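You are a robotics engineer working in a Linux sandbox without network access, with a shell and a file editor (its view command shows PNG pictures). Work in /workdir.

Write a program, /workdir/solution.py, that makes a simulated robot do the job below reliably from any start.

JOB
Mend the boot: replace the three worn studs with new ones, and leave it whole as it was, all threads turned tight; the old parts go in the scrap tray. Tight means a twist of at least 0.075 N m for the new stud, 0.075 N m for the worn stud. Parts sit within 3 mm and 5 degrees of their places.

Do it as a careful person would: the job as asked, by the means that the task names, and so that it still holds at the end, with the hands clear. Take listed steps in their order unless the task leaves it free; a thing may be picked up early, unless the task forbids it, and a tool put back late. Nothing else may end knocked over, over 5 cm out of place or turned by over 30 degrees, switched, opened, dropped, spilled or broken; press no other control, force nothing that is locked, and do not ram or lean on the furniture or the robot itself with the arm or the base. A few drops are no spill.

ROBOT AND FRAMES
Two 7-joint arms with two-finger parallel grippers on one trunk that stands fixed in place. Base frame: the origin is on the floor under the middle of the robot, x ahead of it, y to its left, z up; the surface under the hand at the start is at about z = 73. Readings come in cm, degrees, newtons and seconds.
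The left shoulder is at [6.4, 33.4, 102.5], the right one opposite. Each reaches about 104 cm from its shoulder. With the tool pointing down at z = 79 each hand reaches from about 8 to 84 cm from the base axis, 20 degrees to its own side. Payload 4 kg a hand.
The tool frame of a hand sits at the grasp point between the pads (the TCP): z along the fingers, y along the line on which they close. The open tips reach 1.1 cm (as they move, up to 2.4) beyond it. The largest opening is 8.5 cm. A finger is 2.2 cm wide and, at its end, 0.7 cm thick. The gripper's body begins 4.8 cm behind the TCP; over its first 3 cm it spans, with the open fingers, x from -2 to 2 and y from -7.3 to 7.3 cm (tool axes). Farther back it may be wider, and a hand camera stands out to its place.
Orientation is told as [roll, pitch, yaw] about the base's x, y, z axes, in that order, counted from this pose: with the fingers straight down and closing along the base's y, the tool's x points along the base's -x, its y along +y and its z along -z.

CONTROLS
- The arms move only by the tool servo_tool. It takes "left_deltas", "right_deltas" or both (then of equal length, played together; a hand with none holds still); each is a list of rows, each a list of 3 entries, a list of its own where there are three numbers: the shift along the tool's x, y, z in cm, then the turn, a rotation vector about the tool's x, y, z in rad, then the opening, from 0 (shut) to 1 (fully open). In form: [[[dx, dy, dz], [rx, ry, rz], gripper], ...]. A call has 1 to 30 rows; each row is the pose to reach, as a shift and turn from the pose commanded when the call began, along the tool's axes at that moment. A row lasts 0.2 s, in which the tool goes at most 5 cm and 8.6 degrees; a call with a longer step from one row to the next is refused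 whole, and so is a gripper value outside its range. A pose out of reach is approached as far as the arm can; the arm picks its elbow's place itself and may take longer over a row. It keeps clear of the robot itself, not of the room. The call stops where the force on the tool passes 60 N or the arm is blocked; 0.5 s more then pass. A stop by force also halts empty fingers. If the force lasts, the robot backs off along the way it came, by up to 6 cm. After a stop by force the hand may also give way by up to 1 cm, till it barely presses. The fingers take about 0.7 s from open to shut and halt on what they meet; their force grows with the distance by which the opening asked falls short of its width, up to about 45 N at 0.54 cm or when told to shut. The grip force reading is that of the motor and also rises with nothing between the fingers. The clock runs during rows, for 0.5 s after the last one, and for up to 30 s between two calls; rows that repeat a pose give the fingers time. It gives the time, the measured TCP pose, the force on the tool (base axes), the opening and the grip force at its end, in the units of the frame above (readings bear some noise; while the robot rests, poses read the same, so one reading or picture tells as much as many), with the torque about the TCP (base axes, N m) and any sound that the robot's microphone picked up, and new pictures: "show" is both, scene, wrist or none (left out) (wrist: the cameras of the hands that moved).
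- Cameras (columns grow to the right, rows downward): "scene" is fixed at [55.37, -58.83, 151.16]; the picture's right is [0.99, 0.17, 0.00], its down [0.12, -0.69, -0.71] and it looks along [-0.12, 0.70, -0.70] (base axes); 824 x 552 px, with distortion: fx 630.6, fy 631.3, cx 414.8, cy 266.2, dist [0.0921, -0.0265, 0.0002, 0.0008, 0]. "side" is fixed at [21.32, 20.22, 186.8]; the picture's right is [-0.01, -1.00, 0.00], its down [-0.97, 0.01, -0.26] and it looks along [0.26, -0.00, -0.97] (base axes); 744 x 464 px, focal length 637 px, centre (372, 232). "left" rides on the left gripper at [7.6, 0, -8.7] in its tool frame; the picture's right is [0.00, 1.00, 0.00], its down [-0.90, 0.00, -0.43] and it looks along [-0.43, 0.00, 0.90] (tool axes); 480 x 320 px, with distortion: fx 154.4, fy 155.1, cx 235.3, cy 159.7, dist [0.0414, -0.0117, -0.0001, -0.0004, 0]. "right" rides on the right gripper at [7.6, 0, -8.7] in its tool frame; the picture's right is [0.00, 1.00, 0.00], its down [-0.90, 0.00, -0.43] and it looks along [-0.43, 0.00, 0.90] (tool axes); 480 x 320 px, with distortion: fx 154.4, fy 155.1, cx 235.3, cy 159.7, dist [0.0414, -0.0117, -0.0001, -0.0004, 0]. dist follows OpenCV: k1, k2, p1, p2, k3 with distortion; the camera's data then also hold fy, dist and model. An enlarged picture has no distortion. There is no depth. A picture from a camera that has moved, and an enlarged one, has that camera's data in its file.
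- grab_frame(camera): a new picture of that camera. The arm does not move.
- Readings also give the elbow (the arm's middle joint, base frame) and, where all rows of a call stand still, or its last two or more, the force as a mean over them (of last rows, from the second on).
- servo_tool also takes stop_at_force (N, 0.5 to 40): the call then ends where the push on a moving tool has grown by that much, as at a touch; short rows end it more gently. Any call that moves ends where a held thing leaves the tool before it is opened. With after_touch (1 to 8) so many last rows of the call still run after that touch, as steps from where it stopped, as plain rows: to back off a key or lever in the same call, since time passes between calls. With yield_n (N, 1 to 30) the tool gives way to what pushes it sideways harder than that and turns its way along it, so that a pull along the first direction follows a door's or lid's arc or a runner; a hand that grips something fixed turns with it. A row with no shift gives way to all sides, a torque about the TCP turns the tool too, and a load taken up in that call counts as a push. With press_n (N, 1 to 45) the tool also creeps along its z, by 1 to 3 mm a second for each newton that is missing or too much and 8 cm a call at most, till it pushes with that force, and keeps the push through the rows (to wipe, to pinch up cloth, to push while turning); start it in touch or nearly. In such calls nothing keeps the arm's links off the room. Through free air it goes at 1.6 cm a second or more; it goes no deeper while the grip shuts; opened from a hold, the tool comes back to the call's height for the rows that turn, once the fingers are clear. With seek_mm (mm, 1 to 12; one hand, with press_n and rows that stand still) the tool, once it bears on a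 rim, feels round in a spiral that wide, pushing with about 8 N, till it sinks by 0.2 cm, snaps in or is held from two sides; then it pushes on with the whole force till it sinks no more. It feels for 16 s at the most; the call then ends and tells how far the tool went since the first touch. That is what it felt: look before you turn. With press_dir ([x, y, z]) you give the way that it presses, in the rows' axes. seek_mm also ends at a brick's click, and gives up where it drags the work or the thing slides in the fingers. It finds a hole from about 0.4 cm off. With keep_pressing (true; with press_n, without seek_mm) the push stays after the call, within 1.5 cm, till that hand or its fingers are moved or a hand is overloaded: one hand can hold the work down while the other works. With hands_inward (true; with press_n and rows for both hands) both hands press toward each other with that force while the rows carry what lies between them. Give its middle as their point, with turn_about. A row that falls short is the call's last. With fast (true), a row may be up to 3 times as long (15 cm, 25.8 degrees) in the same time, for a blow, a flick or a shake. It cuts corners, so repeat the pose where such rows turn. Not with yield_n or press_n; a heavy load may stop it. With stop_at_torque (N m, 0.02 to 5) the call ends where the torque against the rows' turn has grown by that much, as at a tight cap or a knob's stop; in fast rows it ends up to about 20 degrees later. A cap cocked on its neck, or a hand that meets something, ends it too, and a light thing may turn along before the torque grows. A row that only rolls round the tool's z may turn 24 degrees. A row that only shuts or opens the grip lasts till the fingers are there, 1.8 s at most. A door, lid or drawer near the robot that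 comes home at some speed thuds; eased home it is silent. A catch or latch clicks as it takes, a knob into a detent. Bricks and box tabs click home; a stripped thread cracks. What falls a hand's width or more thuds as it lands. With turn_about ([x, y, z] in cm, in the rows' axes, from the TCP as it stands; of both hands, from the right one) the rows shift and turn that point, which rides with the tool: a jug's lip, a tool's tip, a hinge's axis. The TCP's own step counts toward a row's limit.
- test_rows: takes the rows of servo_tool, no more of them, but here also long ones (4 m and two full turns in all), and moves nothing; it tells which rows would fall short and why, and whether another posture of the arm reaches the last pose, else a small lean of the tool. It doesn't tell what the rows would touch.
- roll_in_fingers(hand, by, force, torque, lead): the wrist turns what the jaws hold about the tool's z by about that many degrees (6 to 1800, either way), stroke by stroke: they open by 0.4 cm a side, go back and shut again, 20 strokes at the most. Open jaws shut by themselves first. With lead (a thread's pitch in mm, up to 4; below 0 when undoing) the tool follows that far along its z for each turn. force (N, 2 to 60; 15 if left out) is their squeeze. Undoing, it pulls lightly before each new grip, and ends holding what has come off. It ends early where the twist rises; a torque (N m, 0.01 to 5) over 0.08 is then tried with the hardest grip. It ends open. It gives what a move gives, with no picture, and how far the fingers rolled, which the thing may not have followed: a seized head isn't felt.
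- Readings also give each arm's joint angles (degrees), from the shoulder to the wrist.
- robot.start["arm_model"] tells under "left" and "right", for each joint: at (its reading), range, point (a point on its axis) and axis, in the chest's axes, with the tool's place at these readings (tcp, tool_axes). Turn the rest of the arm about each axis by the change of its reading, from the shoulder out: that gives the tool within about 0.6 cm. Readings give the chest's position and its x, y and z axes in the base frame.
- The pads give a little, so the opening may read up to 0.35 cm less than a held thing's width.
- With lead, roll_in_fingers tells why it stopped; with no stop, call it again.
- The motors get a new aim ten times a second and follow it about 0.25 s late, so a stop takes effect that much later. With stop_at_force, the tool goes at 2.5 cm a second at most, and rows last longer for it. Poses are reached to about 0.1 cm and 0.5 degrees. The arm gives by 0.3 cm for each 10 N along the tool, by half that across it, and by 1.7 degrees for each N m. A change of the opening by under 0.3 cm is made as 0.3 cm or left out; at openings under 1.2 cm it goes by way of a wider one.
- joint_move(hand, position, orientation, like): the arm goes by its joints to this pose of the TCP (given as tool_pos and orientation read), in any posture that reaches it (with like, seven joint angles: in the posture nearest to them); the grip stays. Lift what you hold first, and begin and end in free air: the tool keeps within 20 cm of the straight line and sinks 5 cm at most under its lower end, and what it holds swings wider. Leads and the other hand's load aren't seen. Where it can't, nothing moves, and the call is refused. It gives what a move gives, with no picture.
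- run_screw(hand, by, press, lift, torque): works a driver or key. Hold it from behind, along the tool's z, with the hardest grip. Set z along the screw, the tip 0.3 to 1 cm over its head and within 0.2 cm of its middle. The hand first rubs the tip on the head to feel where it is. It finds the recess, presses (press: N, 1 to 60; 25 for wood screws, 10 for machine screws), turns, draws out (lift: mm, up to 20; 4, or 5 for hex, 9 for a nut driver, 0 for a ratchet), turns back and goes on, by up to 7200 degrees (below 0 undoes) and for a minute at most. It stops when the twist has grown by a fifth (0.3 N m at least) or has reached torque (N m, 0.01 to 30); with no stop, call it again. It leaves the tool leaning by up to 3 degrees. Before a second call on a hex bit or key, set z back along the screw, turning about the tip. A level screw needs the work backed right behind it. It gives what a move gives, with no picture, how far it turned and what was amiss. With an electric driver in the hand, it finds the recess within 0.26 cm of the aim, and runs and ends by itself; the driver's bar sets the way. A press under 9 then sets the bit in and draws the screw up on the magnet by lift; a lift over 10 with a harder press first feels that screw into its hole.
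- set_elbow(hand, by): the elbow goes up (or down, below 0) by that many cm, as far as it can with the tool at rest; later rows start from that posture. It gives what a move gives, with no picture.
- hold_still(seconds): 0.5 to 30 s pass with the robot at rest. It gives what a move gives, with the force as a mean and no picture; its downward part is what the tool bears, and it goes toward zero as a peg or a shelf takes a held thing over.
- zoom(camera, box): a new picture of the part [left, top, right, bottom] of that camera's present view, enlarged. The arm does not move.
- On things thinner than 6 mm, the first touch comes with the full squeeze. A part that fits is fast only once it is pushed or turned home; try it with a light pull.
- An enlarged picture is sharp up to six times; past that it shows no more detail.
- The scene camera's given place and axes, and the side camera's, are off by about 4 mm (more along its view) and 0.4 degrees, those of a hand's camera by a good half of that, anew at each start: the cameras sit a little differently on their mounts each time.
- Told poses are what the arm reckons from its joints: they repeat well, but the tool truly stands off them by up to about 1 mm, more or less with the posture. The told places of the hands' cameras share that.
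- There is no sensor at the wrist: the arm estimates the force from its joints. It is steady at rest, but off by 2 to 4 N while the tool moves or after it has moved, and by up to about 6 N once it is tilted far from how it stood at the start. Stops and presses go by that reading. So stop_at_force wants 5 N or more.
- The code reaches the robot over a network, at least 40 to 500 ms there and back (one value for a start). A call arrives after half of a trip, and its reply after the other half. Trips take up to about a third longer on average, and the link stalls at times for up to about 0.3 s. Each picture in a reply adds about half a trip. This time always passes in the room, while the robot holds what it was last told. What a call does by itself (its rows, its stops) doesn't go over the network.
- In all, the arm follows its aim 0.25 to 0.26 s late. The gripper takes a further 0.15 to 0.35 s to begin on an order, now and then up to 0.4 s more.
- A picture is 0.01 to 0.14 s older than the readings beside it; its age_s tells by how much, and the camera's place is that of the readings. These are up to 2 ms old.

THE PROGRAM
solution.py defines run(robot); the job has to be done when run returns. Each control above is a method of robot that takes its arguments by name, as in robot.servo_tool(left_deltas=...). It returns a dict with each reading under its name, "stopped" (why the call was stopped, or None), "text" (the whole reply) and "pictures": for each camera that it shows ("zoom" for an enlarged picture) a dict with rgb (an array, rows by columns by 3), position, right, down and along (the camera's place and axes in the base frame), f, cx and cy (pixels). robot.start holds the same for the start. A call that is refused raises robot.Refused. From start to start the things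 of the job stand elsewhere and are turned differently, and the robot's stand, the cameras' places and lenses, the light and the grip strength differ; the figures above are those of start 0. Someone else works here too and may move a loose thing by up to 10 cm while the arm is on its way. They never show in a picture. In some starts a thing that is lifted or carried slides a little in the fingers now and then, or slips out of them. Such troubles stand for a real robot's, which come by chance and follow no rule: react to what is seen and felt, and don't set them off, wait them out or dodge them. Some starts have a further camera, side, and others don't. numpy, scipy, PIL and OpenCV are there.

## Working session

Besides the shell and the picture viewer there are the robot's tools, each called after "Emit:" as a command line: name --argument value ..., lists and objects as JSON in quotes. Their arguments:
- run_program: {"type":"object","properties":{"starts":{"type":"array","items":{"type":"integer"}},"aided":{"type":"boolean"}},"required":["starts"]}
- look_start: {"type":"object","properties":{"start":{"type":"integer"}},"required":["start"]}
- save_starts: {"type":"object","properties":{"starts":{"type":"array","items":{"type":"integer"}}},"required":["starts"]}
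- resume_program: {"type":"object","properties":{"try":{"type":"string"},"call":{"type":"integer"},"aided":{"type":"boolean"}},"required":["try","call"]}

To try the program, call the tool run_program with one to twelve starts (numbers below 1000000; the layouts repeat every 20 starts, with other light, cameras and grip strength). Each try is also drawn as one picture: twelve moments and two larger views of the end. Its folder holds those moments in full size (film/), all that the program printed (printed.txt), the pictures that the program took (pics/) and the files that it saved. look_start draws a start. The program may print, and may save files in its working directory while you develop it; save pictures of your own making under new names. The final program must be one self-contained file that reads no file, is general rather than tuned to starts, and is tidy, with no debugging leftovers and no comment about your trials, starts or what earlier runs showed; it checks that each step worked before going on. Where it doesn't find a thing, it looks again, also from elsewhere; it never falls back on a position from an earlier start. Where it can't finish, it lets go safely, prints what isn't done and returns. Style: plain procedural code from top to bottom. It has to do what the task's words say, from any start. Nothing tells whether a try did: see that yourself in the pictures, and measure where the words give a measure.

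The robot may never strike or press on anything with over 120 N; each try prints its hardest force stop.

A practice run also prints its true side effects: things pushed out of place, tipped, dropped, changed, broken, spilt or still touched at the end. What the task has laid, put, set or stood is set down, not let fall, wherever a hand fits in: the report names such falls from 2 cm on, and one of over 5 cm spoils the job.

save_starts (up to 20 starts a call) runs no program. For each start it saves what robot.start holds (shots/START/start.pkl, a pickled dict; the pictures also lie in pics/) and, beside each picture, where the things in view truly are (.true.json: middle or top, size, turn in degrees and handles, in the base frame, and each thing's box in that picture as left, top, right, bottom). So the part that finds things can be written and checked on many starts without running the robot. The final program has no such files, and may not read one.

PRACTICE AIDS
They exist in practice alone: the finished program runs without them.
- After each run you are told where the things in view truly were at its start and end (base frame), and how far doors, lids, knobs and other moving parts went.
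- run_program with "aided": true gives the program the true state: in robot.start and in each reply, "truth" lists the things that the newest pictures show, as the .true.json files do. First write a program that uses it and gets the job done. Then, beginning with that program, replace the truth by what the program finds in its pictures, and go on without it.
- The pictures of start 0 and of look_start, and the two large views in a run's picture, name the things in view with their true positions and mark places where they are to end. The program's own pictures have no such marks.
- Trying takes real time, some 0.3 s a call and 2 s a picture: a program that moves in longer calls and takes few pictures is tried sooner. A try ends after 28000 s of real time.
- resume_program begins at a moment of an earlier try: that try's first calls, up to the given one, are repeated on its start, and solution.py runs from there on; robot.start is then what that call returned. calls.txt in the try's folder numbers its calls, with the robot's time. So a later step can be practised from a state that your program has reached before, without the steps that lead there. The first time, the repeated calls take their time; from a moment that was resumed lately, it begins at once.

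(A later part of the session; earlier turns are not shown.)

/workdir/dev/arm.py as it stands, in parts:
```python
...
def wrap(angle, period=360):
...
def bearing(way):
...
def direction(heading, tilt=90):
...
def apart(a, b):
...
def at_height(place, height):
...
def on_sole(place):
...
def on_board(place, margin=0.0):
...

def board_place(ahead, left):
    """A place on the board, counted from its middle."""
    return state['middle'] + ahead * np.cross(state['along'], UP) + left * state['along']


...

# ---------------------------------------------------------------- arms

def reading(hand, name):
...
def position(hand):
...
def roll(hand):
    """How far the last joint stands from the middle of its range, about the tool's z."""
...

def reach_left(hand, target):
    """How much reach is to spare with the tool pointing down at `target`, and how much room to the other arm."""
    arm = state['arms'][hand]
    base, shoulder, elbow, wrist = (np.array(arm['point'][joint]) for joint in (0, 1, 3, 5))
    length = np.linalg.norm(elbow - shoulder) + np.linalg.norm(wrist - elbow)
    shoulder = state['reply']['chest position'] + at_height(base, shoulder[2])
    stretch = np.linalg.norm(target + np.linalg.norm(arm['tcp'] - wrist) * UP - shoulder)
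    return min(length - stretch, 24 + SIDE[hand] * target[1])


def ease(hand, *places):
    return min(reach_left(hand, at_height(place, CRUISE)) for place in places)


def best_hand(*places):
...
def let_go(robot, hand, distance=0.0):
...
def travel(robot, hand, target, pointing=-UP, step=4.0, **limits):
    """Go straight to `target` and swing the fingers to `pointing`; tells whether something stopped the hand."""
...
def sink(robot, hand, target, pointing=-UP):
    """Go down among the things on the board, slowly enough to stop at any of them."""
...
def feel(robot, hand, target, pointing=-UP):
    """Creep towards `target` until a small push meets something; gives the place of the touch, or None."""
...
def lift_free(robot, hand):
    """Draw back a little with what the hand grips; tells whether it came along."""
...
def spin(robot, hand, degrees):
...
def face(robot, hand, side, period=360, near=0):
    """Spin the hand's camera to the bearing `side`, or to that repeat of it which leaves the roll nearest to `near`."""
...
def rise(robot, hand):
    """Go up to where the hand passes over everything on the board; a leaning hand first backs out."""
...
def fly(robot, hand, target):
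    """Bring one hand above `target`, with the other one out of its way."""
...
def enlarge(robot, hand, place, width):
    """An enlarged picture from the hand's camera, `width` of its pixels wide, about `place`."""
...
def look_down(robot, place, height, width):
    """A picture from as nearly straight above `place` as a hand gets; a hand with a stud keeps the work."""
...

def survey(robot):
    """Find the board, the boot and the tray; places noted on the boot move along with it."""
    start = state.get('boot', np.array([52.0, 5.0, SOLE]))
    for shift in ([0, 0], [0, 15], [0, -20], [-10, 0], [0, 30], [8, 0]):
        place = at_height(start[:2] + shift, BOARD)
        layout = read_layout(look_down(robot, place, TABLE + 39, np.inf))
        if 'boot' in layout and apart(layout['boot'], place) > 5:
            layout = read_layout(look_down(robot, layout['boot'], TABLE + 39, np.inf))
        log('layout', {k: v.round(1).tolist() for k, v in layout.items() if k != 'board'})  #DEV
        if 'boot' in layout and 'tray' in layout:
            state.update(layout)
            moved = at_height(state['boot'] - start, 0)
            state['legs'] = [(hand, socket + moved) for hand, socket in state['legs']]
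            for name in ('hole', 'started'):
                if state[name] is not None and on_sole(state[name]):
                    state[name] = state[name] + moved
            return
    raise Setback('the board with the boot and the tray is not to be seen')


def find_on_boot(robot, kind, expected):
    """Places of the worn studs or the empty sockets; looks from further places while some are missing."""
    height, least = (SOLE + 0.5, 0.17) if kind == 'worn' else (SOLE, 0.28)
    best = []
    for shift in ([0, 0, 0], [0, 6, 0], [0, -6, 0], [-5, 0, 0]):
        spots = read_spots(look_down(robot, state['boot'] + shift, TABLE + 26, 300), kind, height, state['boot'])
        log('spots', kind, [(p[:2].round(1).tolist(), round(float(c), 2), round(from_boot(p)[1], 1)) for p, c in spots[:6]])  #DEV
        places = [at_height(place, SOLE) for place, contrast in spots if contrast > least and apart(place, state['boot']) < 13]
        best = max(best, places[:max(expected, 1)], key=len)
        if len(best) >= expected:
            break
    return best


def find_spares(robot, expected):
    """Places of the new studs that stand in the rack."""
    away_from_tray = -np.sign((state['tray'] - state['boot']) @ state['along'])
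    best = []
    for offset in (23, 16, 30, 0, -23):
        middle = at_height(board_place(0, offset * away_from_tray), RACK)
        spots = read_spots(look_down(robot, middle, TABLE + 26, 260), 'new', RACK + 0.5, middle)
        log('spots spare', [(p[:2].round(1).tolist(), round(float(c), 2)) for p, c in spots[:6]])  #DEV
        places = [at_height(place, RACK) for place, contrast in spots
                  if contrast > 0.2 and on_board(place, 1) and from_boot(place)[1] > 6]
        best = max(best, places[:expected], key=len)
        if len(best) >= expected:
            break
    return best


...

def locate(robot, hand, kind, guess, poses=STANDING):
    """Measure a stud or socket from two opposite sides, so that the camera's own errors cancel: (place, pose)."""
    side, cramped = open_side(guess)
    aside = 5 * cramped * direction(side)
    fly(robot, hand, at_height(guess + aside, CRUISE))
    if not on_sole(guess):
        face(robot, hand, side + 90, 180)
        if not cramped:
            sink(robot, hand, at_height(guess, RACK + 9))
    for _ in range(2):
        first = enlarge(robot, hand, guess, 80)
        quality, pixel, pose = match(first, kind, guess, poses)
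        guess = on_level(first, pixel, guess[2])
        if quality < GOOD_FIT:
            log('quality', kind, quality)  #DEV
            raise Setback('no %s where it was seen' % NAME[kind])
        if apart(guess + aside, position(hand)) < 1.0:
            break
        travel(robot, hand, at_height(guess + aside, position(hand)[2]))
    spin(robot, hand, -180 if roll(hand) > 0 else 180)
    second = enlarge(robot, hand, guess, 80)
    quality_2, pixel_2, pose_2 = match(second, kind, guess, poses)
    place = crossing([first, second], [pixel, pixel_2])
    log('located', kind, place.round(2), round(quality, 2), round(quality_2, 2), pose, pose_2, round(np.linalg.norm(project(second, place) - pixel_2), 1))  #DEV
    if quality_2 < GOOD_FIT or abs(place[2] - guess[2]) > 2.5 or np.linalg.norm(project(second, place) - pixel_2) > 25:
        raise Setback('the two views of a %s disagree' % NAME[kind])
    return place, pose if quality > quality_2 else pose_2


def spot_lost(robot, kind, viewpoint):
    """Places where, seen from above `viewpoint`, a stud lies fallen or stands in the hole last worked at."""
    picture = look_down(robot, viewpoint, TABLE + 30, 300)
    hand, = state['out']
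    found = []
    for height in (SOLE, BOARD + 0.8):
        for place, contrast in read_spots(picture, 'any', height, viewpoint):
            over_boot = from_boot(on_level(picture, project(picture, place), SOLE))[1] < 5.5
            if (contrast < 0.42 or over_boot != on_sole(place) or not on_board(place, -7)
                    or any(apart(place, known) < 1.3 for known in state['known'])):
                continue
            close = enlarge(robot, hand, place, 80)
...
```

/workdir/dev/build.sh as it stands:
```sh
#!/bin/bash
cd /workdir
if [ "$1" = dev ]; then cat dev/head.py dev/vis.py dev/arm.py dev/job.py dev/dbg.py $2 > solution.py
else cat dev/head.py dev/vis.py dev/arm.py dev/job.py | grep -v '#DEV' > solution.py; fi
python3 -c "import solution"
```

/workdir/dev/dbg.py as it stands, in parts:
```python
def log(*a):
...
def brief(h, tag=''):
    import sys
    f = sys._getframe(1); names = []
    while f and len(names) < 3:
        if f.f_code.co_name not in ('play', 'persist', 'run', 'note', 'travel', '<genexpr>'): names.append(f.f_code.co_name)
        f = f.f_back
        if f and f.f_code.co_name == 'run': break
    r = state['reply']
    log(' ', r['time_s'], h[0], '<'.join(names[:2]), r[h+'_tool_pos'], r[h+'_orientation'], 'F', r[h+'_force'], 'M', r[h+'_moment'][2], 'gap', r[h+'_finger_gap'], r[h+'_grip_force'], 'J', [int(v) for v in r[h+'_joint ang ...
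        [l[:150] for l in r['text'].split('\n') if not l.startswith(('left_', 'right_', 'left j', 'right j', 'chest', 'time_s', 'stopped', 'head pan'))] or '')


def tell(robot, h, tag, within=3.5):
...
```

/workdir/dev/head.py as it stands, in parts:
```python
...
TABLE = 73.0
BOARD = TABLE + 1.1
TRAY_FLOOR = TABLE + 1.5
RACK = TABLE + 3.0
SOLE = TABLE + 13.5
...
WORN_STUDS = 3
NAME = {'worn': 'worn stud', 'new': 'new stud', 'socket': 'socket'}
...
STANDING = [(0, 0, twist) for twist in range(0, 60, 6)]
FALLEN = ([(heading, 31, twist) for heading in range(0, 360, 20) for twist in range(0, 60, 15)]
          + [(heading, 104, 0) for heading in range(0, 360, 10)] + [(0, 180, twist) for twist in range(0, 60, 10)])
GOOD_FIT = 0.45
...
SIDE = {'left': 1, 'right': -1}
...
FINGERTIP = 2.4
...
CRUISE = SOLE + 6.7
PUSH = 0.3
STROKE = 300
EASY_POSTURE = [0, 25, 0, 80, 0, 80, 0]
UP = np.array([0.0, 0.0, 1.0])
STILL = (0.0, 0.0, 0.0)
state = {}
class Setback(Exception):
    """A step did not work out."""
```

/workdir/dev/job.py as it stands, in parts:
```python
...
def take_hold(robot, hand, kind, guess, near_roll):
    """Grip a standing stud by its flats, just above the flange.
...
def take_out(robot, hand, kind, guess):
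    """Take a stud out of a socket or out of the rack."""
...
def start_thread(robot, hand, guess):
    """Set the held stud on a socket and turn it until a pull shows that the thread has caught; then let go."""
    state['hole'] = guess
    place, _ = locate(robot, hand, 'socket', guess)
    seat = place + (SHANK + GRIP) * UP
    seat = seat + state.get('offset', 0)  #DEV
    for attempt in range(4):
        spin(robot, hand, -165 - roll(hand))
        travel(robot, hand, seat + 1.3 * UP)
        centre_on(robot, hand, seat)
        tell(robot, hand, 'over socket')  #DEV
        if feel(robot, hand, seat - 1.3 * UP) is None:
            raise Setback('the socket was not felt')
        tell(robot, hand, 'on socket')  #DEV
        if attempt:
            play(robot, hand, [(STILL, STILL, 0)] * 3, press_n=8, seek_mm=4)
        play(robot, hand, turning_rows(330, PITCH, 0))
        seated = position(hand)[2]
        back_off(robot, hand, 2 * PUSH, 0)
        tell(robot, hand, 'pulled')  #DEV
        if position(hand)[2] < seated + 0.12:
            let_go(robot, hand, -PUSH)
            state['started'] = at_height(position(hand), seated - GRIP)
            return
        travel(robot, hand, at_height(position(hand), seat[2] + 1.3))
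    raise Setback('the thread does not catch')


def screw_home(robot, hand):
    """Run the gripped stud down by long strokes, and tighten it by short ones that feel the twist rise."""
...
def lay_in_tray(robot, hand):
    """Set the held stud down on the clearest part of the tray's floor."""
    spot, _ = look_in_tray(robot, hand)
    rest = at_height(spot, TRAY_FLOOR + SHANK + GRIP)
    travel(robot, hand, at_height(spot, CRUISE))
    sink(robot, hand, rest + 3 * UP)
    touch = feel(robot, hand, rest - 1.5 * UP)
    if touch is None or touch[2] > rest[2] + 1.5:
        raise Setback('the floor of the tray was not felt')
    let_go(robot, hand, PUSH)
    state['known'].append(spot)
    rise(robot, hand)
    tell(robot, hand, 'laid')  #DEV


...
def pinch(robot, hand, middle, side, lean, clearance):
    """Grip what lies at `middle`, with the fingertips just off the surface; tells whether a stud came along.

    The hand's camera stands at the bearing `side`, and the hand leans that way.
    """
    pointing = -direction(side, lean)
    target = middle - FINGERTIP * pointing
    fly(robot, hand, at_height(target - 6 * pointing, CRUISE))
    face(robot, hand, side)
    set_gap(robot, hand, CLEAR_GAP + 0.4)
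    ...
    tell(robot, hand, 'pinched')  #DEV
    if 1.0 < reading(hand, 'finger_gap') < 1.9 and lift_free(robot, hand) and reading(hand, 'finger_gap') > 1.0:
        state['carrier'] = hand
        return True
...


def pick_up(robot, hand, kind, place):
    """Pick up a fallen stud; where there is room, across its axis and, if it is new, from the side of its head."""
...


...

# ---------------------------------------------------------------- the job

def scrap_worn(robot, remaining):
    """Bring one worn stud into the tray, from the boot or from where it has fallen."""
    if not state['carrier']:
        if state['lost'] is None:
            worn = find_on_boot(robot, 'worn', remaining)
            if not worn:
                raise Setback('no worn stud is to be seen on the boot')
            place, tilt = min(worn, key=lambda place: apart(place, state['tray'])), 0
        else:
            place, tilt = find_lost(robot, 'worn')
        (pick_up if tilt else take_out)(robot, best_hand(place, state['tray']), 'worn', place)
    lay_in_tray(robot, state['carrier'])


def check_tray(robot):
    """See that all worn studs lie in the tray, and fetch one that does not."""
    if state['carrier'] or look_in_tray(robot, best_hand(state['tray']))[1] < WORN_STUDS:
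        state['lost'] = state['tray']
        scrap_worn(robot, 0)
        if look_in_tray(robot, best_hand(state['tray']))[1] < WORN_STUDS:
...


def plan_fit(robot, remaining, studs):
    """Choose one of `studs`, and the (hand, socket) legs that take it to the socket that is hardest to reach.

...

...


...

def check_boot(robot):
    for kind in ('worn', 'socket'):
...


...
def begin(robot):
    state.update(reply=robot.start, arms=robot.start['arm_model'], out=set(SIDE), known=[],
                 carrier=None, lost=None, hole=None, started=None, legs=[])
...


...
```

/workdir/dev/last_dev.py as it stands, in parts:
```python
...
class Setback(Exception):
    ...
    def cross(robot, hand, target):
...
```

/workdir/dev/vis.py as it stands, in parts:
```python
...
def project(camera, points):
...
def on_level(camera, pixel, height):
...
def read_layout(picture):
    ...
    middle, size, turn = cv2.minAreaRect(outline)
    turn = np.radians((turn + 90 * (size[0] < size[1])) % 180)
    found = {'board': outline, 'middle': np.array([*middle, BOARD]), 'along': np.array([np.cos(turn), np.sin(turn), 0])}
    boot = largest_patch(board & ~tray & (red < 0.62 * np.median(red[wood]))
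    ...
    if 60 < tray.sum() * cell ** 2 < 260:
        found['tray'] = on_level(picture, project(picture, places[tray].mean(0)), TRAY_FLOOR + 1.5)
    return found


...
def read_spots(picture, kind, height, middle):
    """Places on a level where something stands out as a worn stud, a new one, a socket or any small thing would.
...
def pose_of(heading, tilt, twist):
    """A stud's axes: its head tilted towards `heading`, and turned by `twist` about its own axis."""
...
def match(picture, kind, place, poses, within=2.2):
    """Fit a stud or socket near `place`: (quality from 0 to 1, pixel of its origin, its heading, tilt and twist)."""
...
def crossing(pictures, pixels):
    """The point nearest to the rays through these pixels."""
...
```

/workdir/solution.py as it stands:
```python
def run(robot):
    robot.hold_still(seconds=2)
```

```bash
cd /workdir && grep -h "^tray" runs/012_*/log.txt | awk '{print $2,$NF}' | tr '\n' ';' | cut -c1-400
python3 - <<'E'
def rep(a,b,n=1):
    global s
    assert s.count(a)==n,(a,s.count(a))
    s=s.replace(a,b)
def cut(a,b,new):
    global s
    i=s.index(a); j=s.index(b,i) if b else len(s)
    s=s[:i]+new+s[j:]
p='dev/head.py'; s=open(p).read()
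rep('''UP = np.array''','''WRIST = 31.0
# The hand with its fingers a little open, as balls: towards its camera, across, above the fingertips, radius.
HAND = np.array([(x, y, 0.4, 0.45) for x in (-0.65, 0.65) for y in (-1.8, -1, 1, 1.8)]
                + [(0, -2.4, 4, 1.4), (0, 2.4, 4, 1.4), (0, -4.5, 7.5, 2), (0, 4.5, 7.5, 2),
                   (0, 0, 13, 4.2), (7.9, 0, 11.5, 2.2), (-4.7, 0, 11.5, 2.3)])

UP = np.array''')
open(p,'w').write(s)

p='dev/vis.py'; s=open(p).read()
rep('''    turn = np.radians((turn + 90 * (size[0] < size[1])) % 180)
''','''    turn = np.radians(turn + 90 * (size[0] < size[1]))
''')
rep('''TRAY_FLOOR + 1.5)
    return found''','''TRAY_FLOOR + 1.5)
        found['along'] *= np.sign((found['tray'] - found['middle']) @ found['along'])
    return found''')
open(p,'w').write(s)

p='dev/arm.py'; s=open(p).read()
cut('def board_place','# ---------------------------------------------------------------- arms','''def board_axes():
    """Across the board, and along it towards the tray."""
    return np.array([np.cross(state['along'], UP), state['along']])


def board_place(across, along):
    return state['middle'] + [across, along] @ board_axes()


def clearing():
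    """A bare part of the board beside the rack, neither near to the robot nor far from it."""
    return min(board_place(-11, -20), board_place(11, -20), key=lambda place: abs(place[0] - 48))


def from_boot(place):
    """Bearing and distance of a place from the boot's spine."""
    way = at_height(place - state['boot'], 0)
    way -= np.clip(way @ state['along'], -8.5, 8.5) * state['along']
    return bearing(way), np.linalg.norm(way)


def off_box(places, middle, half_sizes):
    """How far places lie outside a rectangle that is set square on the board; below zero inside it."""
    return (np.abs((places - middle) @ board_axes().T) - half_sizes).max(-1)


def off_tray(places):
    return off_box(places, state['tray'], (4.8, 6.3))


def crowding(middle, side, lean):
    """How badly a hand with its fingertips at `middle` would cut into the board, the boot, the tray and the rack."""
    balls = middle + HAND[:, :3] @ pose_of(side, lean, 0).T
    things = [(np.abs(off_tray(balls)) - 0.15, TRAY_FLOOR + 2.4)]
    things += [(off_box(balls, hole, (1.4, 2.8)), RACK + 1) for hole in state['rack']]
    if not on_sole(middle):
        things.append((off_box(balls, state['boot'], (5, 13.5)), SOLE + 1))
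    gaps = np.array([np.maximum(beside, balls[:, 2] - top) - HAND[:, 3] for beside, top in things])
    return (np.minimum(gaps - 0.3, 0) ** 2).sum()


''')
cut('def reach_left','def ease','''def reach_left(hand, target, pointing=-UP):
    """How much reach is to spare with the TCP at `target`, and how much room to the shoulder and the other arm."""
    base, shoulder, elbow, wrist = (np.array(state['arms'][hand]['point'][joint]) for joint in (0, 1, 3, 5))
    length = np.linalg.norm(elbow - shoulder) + np.linalg.norm(wrist - elbow)
    shoulder = state['reply']['chest position'] + at_height(base, shoulder[2])
    stretch = np.linalg.norm(target - WRIST * pointing - shoulder)
    return min(length - stretch, 3 * (stretch - 24), 24 + SIDE[hand] * target[1])


''')
cut("    away_from_tray =","        spots = read_spots(look_down(robot, middle","""    best = []
    for along in (-23, -16, -30, 0, 23):
        middle = at_height(board_place(0, along), RACK)
""")
cut('def locate',None,'''def locate(robot, hand, kind, guess, poses=STANDING):
    """Measure a stud or socket from two opposite sides, so that the camera's own errors cancel: (place, pose).

    Beside the boot or off the board the hand stays high, and a little to the side that has more room.
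    """
    side, distance = from_boot(guess)
    aside = 0 * UP
    if not on_sole(guess) and (distance < 10 or not on_board(guess)):
        aside = direction(side) * (5 if distance < 20 else -5)
    fly(robot, hand, at_height(guess + aside, CRUISE))
    if not on_sole(guess):
        face(robot, hand, side + 90, 180)
        if not aside.any():
            sink(robot, hand, at_height(guess, RACK + 9))
    for _ in range(2):
        first = enlarge(robot, hand, guess, 80)
        quality, pixel, pose = match(first, kind, guess, poses, 2.2 if poses is STANDING else 1.2)
        guess = on_level(first, pixel, guess[2])
        if quality < GOOD_FIT:
            log('quality', kind, quality)  #DEV
            raise Setback('no %s where it was seen' % NAME[kind])
        if apart(guess + aside, position(hand)) < 1.0:
            break
        travel(robot, hand, at_height(guess + aside, position(hand)[2]))
    spin(robot, hand, -180 if roll(hand) > 0 else 180)
    second = enlarge(robot, hand, guess, 80)
    quality_2, pixel_2, pose_2 = match(second, kind, guess, poses, 1.5)
    place = crossing([first, second], [pixel, pixel_2])
    log('located', kind, place.round(2), round(quality, 2), round(quality_2, 2), pose, pose_2, round(np.linalg.norm(project(second, place) - pixel_2), 1))  #DEV
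    if quality_2 < GOOD_FIT or abs(place[2] - guess[2]) > 2.5 or np.linalg.norm(project(second, place) - pixel_2) > 25:
        raise Setback('the two views of a %s disagree' % NAME[kind])
    return place, pose if quality > quality_2 else pose_2


def may_stand(place):
    """Whether a stud that stands upright at this place is one that belongs there."""
    if on_sole(place):
        return apart(place, state['hole']) > 2.5
    return any(apart(place, known) < 2.5 for known in state['rack'] + state['laid'])


def spot_lost(robot, kind, viewpoint):
    """Places where a stud seems to lie astray, as seen from above `viewpoint`; the likeliest first."""
    picture = look_down(robot, viewpoint, TABLE + 30, 300)
    hand, = state['out']
    found = []
    for height in (SOLE, BOARD + 0.8):
        for place, contrast in read_spots(picture, 'any', height, viewpoint):
            over_boot = from_boot(on_level(picture, project(picture, place), SOLE))[1] < 5.5
            if (contrast < 0.42 or over_boot != on_sole(place) or off_box(place, state['middle'], (23, 35)) > 0
                    or kind == 'new' and off_tray(place) < 0):
                continue
            close = enlarge(robot, hand, place, 80)
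            fits = [match(close, kind, place, FALLEN, 1.0)] + [match(close, other, place, STANDING, 1.0) for other in NAME]
            log('candidate', place.round(1), round(contrast, 2), round(fits[0][0], 2), fits[0][2], {k: round(float(v[0]), 2) for k, v in zip(NAME, fits[1:])})  #DEV
            best = max(range(len(fits)), key=lambda i: fits[i][0])
            quality, pixel, _ = fits[best]
            if quality > GOOD_FIT + 0.03 and (best == 0 or best < 3 and not may_stand(place)):
                found.append((quality, on_level(close, pixel, height)))
    return [place for _, place in sorted(found, key=lambda pair: -pair[0])]


def find_lost(robot, kind):
    """Search the boot, the board and the table round it for the stud that was lost: (place, pose)."""
    last_seen = at_height(state['lost'], BOARD)
    viewpoints = [board_place(across, along) for across in (-11, 11) for along in (-24, 0, 24)]
    for viewpoint in sorted([last_seen] + viewpoints, key=lambda place: apart(place, last_seen)):
        for guess in spot_lost(robot, kind, viewpoint):
            try:
                place, pose = locate(robot, best_hand(guess), kind, guess, STANDING + FALLEN)
            except Setback:
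                continue
            if pose[1] or not may_stand(place):
                state['lost'] = place
                return place, pose
    state['lost'] = None
    raise Setback('the %s that was lost is not to be seen' % NAME[kind])

''')
open(p,'w').write(s)

p='dev/job.py'; s=open(p).read()
rep("state['known'].append(spot)","state['laid'].append(spot)")
rep("""    raise Setback('the thread does not catch')""","""    state['lost'] = position(hand)
    raise Setback('the thread does not catch')""")
cut('def pick_up','# ---------------------------------------------------------------- the job','''def pick_up(robot, hand, kind, place, pose):
    """Pick up a stud that lies astray: across its axis, from the side that has the most room.

    A new stud that lies flat in the clearing is taken from the side of its head, so that it can be tipped up.
    """
    def awkwardness(grip):
        side, lean, shift = grip
        wrist = middle + (FINGERTIP + WRIST) * direction(side, lean)
        cost = crowding(middle + shift * direction(side), side, lean) + abs(shift) / 4
        cost += max(2 - reach_left(hand, middle + FINGERTIP * UP, -direction(side, lean)), 0)
        cost += max(off_box(wrist, state['middle'], (np.inf, 36)), 0) + (lean > 0) * max(off_box(wrist, state['middle'], (24, np.inf)), 0)
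        cost += sum(abs(wrap(side - other, 180)) < 25 for other in tried)
        cost += bool(pose[1] % 180) * np.sin(np.radians(side - pose[0])) ** 2 / 2
        if kind == 'new' and pose[1] > 90 and apart(place, clearing()) < 5:
            return cost + abs(lean - 25) / 100 + abs(wrap(side - pose[0])) / 180
        return cost + lean / 200

    tried = []
    for _ in range(3):
        if tried:
            place, pose = locate(robot, hand, kind, place, STANDING + FALLEN)
        middle = place + 0.3 * direction(*pose[:2])
        side, lean, shift = min(itertools.product(pose[0] + np.arange(0, 360, 15), (0, 12, 25, 35), (0, -0.5, 0.5)), key=awkwardness)
        log('grip', side, lean, shift, round(awkwardness((side, lean, shift)), 2))  #DEV
        if pinch(robot, hand, middle + shift * direction(side), side, lean, 0.1):
            return
        tried.append(side)
    raise Setback('the %s cannot be picked up' % NAME[kind])


def put_aside(robot, hand):
    """Set the held stud down in the clearing; the hand of that side tips it back, to make it lean on its shank."""
    inward = bearing(state['along'])
    pointing = -direction(inward, -45 if hand == best_hand(clearing()) else 0)
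    target = clearing() - FINGERTIP * pointing
    fly(robot, hand, at_height(target, CRUISE))
    face(robot, hand, inward)
    sink(robot, hand, target + 4 * UP, pointing)
    if feel(robot, hand, target - UP, pointing) is None:
        raise Setback('the board was not felt')
    let_go(robot, hand, PUSH)
    state['lost'] = clearing()
    rise(robot, hand)
    tell(robot, hand, 'put aside', 8)  #DEV


''')
cut('def scrap_worn','def check_tray','''def scrap_worn(robot, remaining):
    """Bring one worn stud into the tray, from the boot or from where it has fallen."""
    if not state['carrier'] and state['lost'] is not None:
        place, pose = find_lost(robot, 'worn')
        if on_sole(place) and not pose[1]:
            take_out(robot, best_hand(place, state['tray']), 'worn', place)
        else:
            pick_up(robot, best_hand(place, state['tray']), 'worn', place, pose)
    elif not state['carrier']:
        worn = find_on_boot(robot, 'worn', remaining)
        if not worn:
            state['lost'] = state['boot']
            raise Setback('no worn stud is to be seen on the boot')
        place = min(worn, key=lambda place: apart(place, state['tray']))
        take_out(robot, best_hand(place, state['tray']), 'worn', place)
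    lay_in_tray(robot, state['carrier'])


''')
cut('def plan_fit','def check_boot','''def plan_fit(robot, remaining, sources):
    """Choose one of the (hand, stud) `sources`, and the (hand, socket) legs to the socket that is hardest to reach.

    Where that hand does not reach the socket, the stud changes hands in another socket.
    """
    def worth(plan):
        (first, stud), legs = plan
        stops = [stud] + [socket for _, socket in legs]
        return min(ease(hand, stops[i], stops[i + 1]) for i, (hand, _) in enumerate(legs)), ease(first, stud)

    sockets = find_on_boot(robot, 'socket', remaining)
    if not sockets:
        raise Setback('no empty socket is to be seen')
    direct = [max(((source, [(source[0], socket)]) for source in sources), key=worth) for socket in sockets]
    plans = [min(direct, key=worth)]
    goal = plans[0][1][0][1]
    if worth(plans[0])[0] < 1.5:
        plans += [(source, [(source[0], via), (taker, goal)]) for source in sources for via in sockets
                  for taker in SIDE if via is not goal and taker != source[0]]
    source, state['legs'] = max(plans, key=worth)
    log('plan', source[1].round(1), [(h, s.round(1).tolist()) for h, s in state['legs']])  #DEV
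    return source


def regain_new(robot, remaining):
    """Get hold of the lost new stud by its head; one that has fallen is first made to lean on its shank."""
    for _ in range(6):
        if state['carrier']:
            put_aside(robot, state['carrier'])
        place, (heading, tilt, twist) = find_lost(robot, 'new')
        if on_sole(place) and not tilt:
            hand = best_hand(place)
            take_out(robot, hand, 'new', place)
        elif tilt < 45 and apart(place, clearing()) < 5:
            hand = best_hand(place)
            if not pinch(robot, hand, place, heading + 180, -tilt, 0.25 if tilt else 0.9):
                continue
        else:
            pick_up(robot, best_hand(place, clearing()), 'new', place, (heading, tilt, twist))
            continue
        state['lost'] = place
        plan_fit(robot, remaining, [(hand, place)])
        state['lost'] = None
        return
    raise Setback('the new stud that has fallen cannot be stood up')


def fit_new(robot, remaining):
    """Bring one new stud from the rack into a socket, and turn it tight."""
    while state['legs'] or state['started'] is None:
        if state['lost'] is not None:
            regain_new(robot, remaining)
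        elif state['started'] is not None:
            take_out(robot, state['legs'][0][0], 'new', state['started'])
        elif not state['carrier']:
            spares = find_spares(robot, remaining)
            if not spares:
                state['lost'] = clearing()
                raise Setback('no spare stud is to be seen')
            hand, spare = plan_fit(robot, remaining, list(itertools.product(SIDE, spares)))
            take_out(robot, hand, 'new', spare)
        start_thread(robot, *state['legs'][0])
        state['legs'].pop(0)
    hand = best_hand(state['started'])
    take_hold(robot, hand, 'new', state['started'], -STROKE / 2)
    screw_home(robot, hand)


''')
rep("out=set(SIDE), known=[],","out=set(SIDE), laid=[],")
rep("""        survey(robot)
        done = [""","""        survey(robot)
        state['rack'] = find_spares(robot, WORN_STUDS)
        done = [""")
rep("if 1.0 < reading(hand, 'finger_gap') < 1.9 and lift_free(robot, hand) and reading(hand, 'finger_gap') > 1.0:","if 1.25 < reading(hand, 'finger_gap') < 1.9 and lift_free(robot, hand) and reading(hand, 'finger_gap') > 1.25:")
open(p,'w').write(s)

p='dev/dbg.py'; s=open(p).read()
rep("""'J', [int(v) for v in r[h+'_joint angles']],""","""'J', [int(v) for v in r[h+'_joint angles']], 'E', int(r[h+'_elbow'][1]),""")
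s+='''

class TimeUp(BaseException):
    pass
'''
rep("    r = state['reply']\n","    r = state['reply']\n    if r['time_s'] > state.get('cap', 1800): raise TimeUp\n")
open(p,'w').write(s)
E
dev/build.sh dev; python3 -m pyflakes solution.py
```

```text
140 0.0;138 1.7200000000000004;139 0.0;139 2.2800000000000002;140 0.0;140 2.6300000000000003;145 0.0;141 0.0;145 0.0;144 0.0;144 2.5000000000000004;142 0.0;143 2.4400000000000004;145 2.1700000000000004;
python3.13: No module named pyflakes
```

```bash
cd /workdir; wc -l dev/*.py solution.py; ls runs | tail -20
```

```text
   418 dev/arm.py
   252 dev/arm_old.py
    81 dev/base.py
    32 dev/dbg.py
    79 dev/fit.py
    52 dev/head.py
    42 dev/head_old.py
   339 dev/job.py
   235 dev/job_old.py
    19 dev/key.py
  1018 dev/last_dev.py
    75 dev/lib.py
    16 dev/ls.py
    12 dev/mont.py
     4 dev/pics.py
    10 dev/show.py
    26 dev/t1.py
    21 dev/t2.py
    21 dev/t3.py
    17 dev/t4.py
    33 dev/t5.py
    19 dev/t6.py
    12 dev/t7.py
    20 dev/t8.py
   201 dev/vis.py
   165 dev/vis_old.py
    54 dev/x_drop.py
    17 dev/x_relay.py
    44 dev/x_slip.py
  1042 solution.py
  4376 total
011_start15
011_start17
011_start19
011_start3
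011_start6
011_start9
012_start0
012_start1
012_start10
012_start2
012_start4
012_start5
012_start6
012_start7
012_start8
012_start9
013_start10
014_start5
015_start5
016_start10
```

```bash
cd /workdir; cat dev/head.py dev/vis.py
```

```text
"""Replace the three worn studs of a football boot with the spare ones. Lengths in cm, angles in degrees."""
import itertools

import cv2
import numpy as np
from scipy.spatial.transform import Rotation

# Rough heights, from the table and the sizes of the things on it; the exact ones are felt.
TABLE = 73.0
BOARD = TABLE + 1.1
TRAY_FLOOR = TABLE + 1.5
RACK = TABLE + 3.0
SOLE = TABLE + 13.5

# The studs. A stud's place is the middle of the top of its flange; its pose is (heading, tilt, twist).
WORN_STUDS = 3
NAME = {'worn': 'worn stud', 'new': 'new stud', 'socket': 'socket'}
TOP = {'worn': 1.05, 'new': 1.6}
HEX_WIDTH = 1.4
SHANK = 0.55
PITCH = 0.08
STANDING = [(0, 0, twist) for twist in range(0, 60, 6)]
FALLEN = ([(heading, 31, twist) for heading in range(0, 360, 20) for twist in range(0, 60, 15)]
          + [(heading, 104, 0) for heading in range(0, 360, 10)] + [(0, 180, twist) for twist in range(0, 60, 10)])
GOOD_FIT = 0.45

# The hands. Heights are those of the TCP.
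SIDE = {'left': 1, 'right': -1}
FULL_GAP = 8.5
CLEAR_GAP = 2.6
FINGERTIP = 2.4
GRIP = FINGERTIP + 0.12
CRUISE = SOLE + 6.7
PUSH = 0.3
STROKE = 300
EASY_POSTURE = [0, 25, 0, 80, 0, 80, 0]
WRIST = 31.0
# The hand with its fingers a little open, as balls: towards its camera, across, above the fingertips, radius.
HAND = np.array([(x, y, 0.4, 0.45) for x in (-0.65, 0.65) for y in (-1.8, -1, 1, 1.8)]
                + [(0, -2.4, 4, 1.4), (0, 2.4, 4, 1.4), (0, -4.5, 7.5, 2), (0, 4.5, 7.5, 2),
                   (0, 0, 13, 4.2), (7.9, 0, 11.5, 2.2), (-4.7, 0, 11.5, 2.3)])

UP = np.array([0.0, 0.0, 1.0])
STILL = (0.0, 0.0, 0.0)

state = {}


class Setback(Exception):
    """A step did not work out."""


# ---------------------------------------------------------------- pictures

def project(camera, points):
    offset = np.asarray(points, float) - camera['position']
    depth = np.maximum(offset @ camera['along'], 1e-3)
    x, y = offset @ camera['right'] / depth, offset @ camera['down'] / depth
    return np.stack([camera['cx'] + camera['f'] * x, camera['cy'] + camera['f'] * y], -1)


def ray(camera, pixel):
    way = (camera['along'] + camera['right'] * (pixel[0] - camera['cx']) / camera['f']
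           + camera['down'] * (pixel[1] - camera['cy']) / camera['f'])
    return way / np.linalg.norm(way)


def on_level(camera, pixel, height):
    way = ray(camera, pixel)
    return camera['position'] + way * (height - camera['position'][2]) / way[2]


def plan_view(picture, height, middle, half, cell):
    """The picture as a map of a level plane: its colours, the place of each cell, and which cells are in view."""
    steps = np.arange(-half, half, cell)
    x, y = np.meshgrid(middle[0] + steps, middle[1] + steps)
    places = np.dstack([x, y, np.full_like(x, height)])
    pixels = project(picture, places).astype(np.float32)
    smooth = cv2.GaussianBlur(picture['rgb'].astype(np.float32), (0, 0), 0.7)
    colours = cv2.remap(smooth, pixels, None, cv2.INTER_LINEAR, borderMode=cv2.BORDER_REPLICATE)
    in_view = ((pixels >= 0) & (pixels < picture['rgb'].shape[1::-1])).all(2)
    return colours, places, in_view


def warmth(colours):
    """High on wood, rust and brass; near zero on steel and on the sole."""
    return np.log((colours[..., 0] + 4) / (colours[..., 2] + 4))


def is_red(colours):
    red, green, blue = np.moveaxis(colours + 4, -1, 0)
    return (red > 1.45 * green) & (np.log(red / green) > 2.5 * np.log(green / blue) + 0.1)


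def largest_patch(mask, thinnest):
    mask = cv2.morphologyEx(mask.astype(np.uint8), cv2.MORPH_OPEN, np.ones((thinnest, thinnest), np.uint8))
    count, labels, stats, _ = cv2.connectedComponentsWithStats(mask)
    return labels == (1 + stats[1:, cv2.CC_STAT_AREA].argmax() if count > 1 else -1)


def hull_of(mask):
    filled = np.zeros(mask.shape, np.uint8)
    if mask.any():
        cv2.fillConvexPoly(filled, cv2.convexHull(cv2.findNonZero(mask.astype(np.uint8))), 1)
    return filled > 0


def read_layout(picture):
    """Outline, middle and long axis of the wooden board, and middles of the boot and the tray, as far as they show."""
    cell = 0.25
    colours, places, in_view = plan_view(picture, BOARD, picture['position'], 70, cell)
    red, green, blue = np.moveaxis(colours + 4, -1, 0)
    tray = largest_patch(in_view & is_red(colours), 9)
    wood = largest_patch(in_view & ~is_red(colours) & (red > 0.97 * green) & (green > 1.12 * blue)
                         & (red < 2 * green) & (red > 70), 9)
    if wood.sum() * cell ** 2 < 600:
        return {}
    board = hull_of(wood)
    outline = cv2.convexHull(places[board][:, :2].astype(np.float32))
    middle, size, turn = cv2.minAreaRect(outline)
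    turn = np.radians(turn + 90 * (size[0] < size[1]))
    found = {'board': outline, 'middle': np.array([*middle, BOARD]), 'along': np.array([np.cos(turn), np.sin(turn), 0])}
    boot = largest_patch(board & ~tray & (red < 0.62 * np.median(red[wood]))
                         & (warmth(colours) < np.median(warmth(colours)[wood]) - 0.3), 13)
    if boot.sum() * cell ** 2 > 180:
        found['boot'] = on_level(picture, project(picture, places[boot].mean(0)), SOLE - 2)
    if 60 < tray.sum() * cell ** 2 < 260:
        found['tray'] = on_level(picture, project(picture, places[tray].mean(0)), TRAY_FLOOR + 1.5)
        found['along'] *= np.sign((found['tray'] - found['middle']) @ found['along'])
    return found


def circle_of(level, radius, count=16):
    """For each cell, the values on a circle about it."""
    return np.array([np.roll(level, (round(radius * np.sin(angle)), round(radius * np.cos(angle))), (0, 1))
                     for angle in np.linspace(0, 2 * np.pi, count, endpoint=False)])


def around(level, radius, share):
    """For each cell, the value that this share of a circle about it stays under."""
    return np.sort(circle_of(level, radius), 0)[int(16 * share)]


def read_spots(picture, kind, height, middle):
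    """Places on a level where something stands out as a worn stud, a new one, a socket or any small thing would.

    Gives (place, contrast) pairs, the clearest first.
    """
    cell = 0.1
    colours, places, in_view = plan_view(picture, height, middle, 22, cell)
    if kind == 'any':
        level = np.log(colours + 20)
        oddness = np.linalg.norm(circle_of(level, 2.2 / cell, 32) - level, axis=3).min(0)
        contrast = 3 * cv2.GaussianBlur(np.minimum(oddness, 0.3), (0, 0), 0.45 / cell)
    else:
        level = cv2.GaussianBlur(warmth(colours), (0, 0), 0.1 / cell)
        if kind == 'worn':
            contrast = around(level, 0.6 / cell, 0.2) - around(level, 1.35 / cell, 0.65)
        elif kind == 'socket':
            contrast = around(level, 0.35 / cell, 0.3) - around(level, 0.8 / cell, 0.65)
        else:
            contrast = around(level, 1.35 / cell, 0.15) - cv2.GaussianBlur(level, (0, 0), 0.33 / cell)
        contrast[cv2.dilate(is_red(colours).astype(np.uint8), np.ones((5, 5))) > 0] = 0
    contrast = cv2.GaussianBlur(contrast * in_view, (0, 0), 1.0)
    spots = []
    while len(spots) < 16 and contrast.max() > 0.08:
        row, column = np.unravel_index(contrast.argmax(), contrast.shape)
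        spots.append((places[row, column], contrast[row, column]))
        cv2.circle(contrast, (int(column), int(row)), int(1.6 / cell), 0, -1)
    return spots


def edge_field(rgb):
    """Direction of the edges as (cos 2a, sin 2a), faded out where they are faint."""
    level = np.log(cv2.GaussianBlur(rgb.astype(np.float32), (0, 0), 1.0) + 25)
    gy, gx = np.gradient(level, axis=(0, 1))
    xx, yy, xy = (gx * gx).mean(2), (gy * gy).mean(2), (gx * gy).mean(2)
    size = np.sqrt(xx + yy)
    return np.dstack([xx - yy, 2 * xy]) / ((size + 1e-6) * (size + 0.008))[..., None]


def ring(radius, height, corners=24):
    angles = (np.arange(corners) + 0.5) * 2 * np.pi / corners
    return np.stack([radius * np.cos(angles), radius * np.sin(angles), np.full(corners, height)], 1)


def solids(kind):
    """The convex parts of a stud or socket from the lowest up, each as a stack of rings."""
    if kind == 'socket':
        return [[ring(radius, 0)] for radius in (0.96, 0.45, 0.275)]
    head = {'worn': [(0.64, 0.72), (0.64, 0.82)], 'new': [(0.61, 0.72), (0.59, 1.03), (0.5, 1.33), (0.25, 1.52), (0, 1.59)]}
    return [[ring(0.19, -0.62), ring(0.19, -0.2)], [ring(0.89, -0.2), ring(0.89, 0)],
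            [ring(0.82, 0, 6), ring(0.82, 0.72, 6)], [ring(*size) for size in head[kind]]]


def pose_of(heading, tilt, twist):
    """A stud's axes: its head tilted towards `heading`, and turned by `twist` about its own axis."""
    return Rotation.from_euler('ZYZ', [heading, tilt, twist], degrees=True).as_matrix()


def drawing(picture, kind, place, angles, half):
    """The edges that the picture would show of a stud or socket, in the form of an edge field."""
    pose = pose_of(*angles)
    eye = (picture['position'] - place) @ pose
    origin = project(picture, place) - half
    pattern = np.zeros((2 * half + 1, 2 * half + 1, 2), np.float32)
    for solid in solids(kind)[::1 if eye[2] > 0 else -1]:
        rings = (project(picture, place + np.array(solid) @ pose.T) - origin).astype(np.float32)
        faces = [cv2.convexHull(rings.reshape(-1, 2))[:, 0], rings[-1 if eye[2] > 0 else 0]]
        if len(solid[0]) == 6:
            faces += [rings[[0, 0, 1, 1], [i - 1, i, i, i - 1]] for i in range(6)
                      if (solid[0][i - 1] + solid[0][i]) @ eye > 0]
        for face in faces:
            cv2.fillConvexPoly(pattern, np.round(face).astype(np.int32), (0, 0))
            for a, b in zip(face, np.roll(face, 1, 0)):
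                normal = 2 * np.arctan2(b[0] - a[0], a[1] - b[1])
                cv2.line(pattern, np.round(a).astype(int), np.round(b).astype(int), (float(np.cos(normal)), float(np.sin(normal))))
    return pattern


def match(picture, kind, place, poses, within=2.2):
    """Fit a stud or socket near `place`: (quality from 0 to 1, pixel of its origin, its heading, tilt and twist)."""
    field = edge_field(picture['rgb'])
    scale = picture['f'] / np.linalg.norm(picture['position'] - place)
    half = int(2.0 * scale)

    def ranked(edges, middle, slack, trials):
        corner = np.round(project(picture, middle)).astype(int) - half - slack
        size = 2 * (half + slack) + 1
        window = cv2.warpAffine(edges, np.float32([[1, 0, -corner[0]], [0, 1, -corner[1]]]), (size, size))
        fits = []
        for angles in trials:
            pattern = drawing(picture, kind, middle, angles, half)
            length = np.count_nonzero(pattern.any(2))
            _, total, _, peak = cv2.minMaxLoc(cv2.matchTemplate(window, pattern, cv2.TM_CCORR))
            fits.append((total / length ** 0.6, total / length, corner + half + np.array(peak), np.array(angles, float)))
        return sorted(fits, key=lambda fit: -fit[0])

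    rough, fine = ranked(cv2.GaussianBlur(field, (0, 0), 0.03 * scale), place, int(within * scale), poses), []
    for tilt in {angles[1] for angles in poses}:
        for _, _, pixel, angles in [fit for fit in rough if fit[3][1] == tilt][:2]:
            turns = range(-8, 9, 2) if tilt % 180 else [0]
            nearby = [angles + (turn, 0, twist) for turn in turns for twist in (-4, -2, 0, 2, 4)]
            fine += ranked(field, on_level(picture, pixel, place[2]), int(0.3 * scale), nearby)
    return max(fine, key=lambda fit: fit[0])[1:]


def crossing(pictures, pixels):
    """The point nearest to the rays through these pixels."""
    across = [np.eye(3) - np.outer(way, way) for way in map(ray, pictures, pixels)]
    return np.linalg.solve(sum(across), sum(a @ picture['position'] for a, picture in zip(across, pictures)))
```

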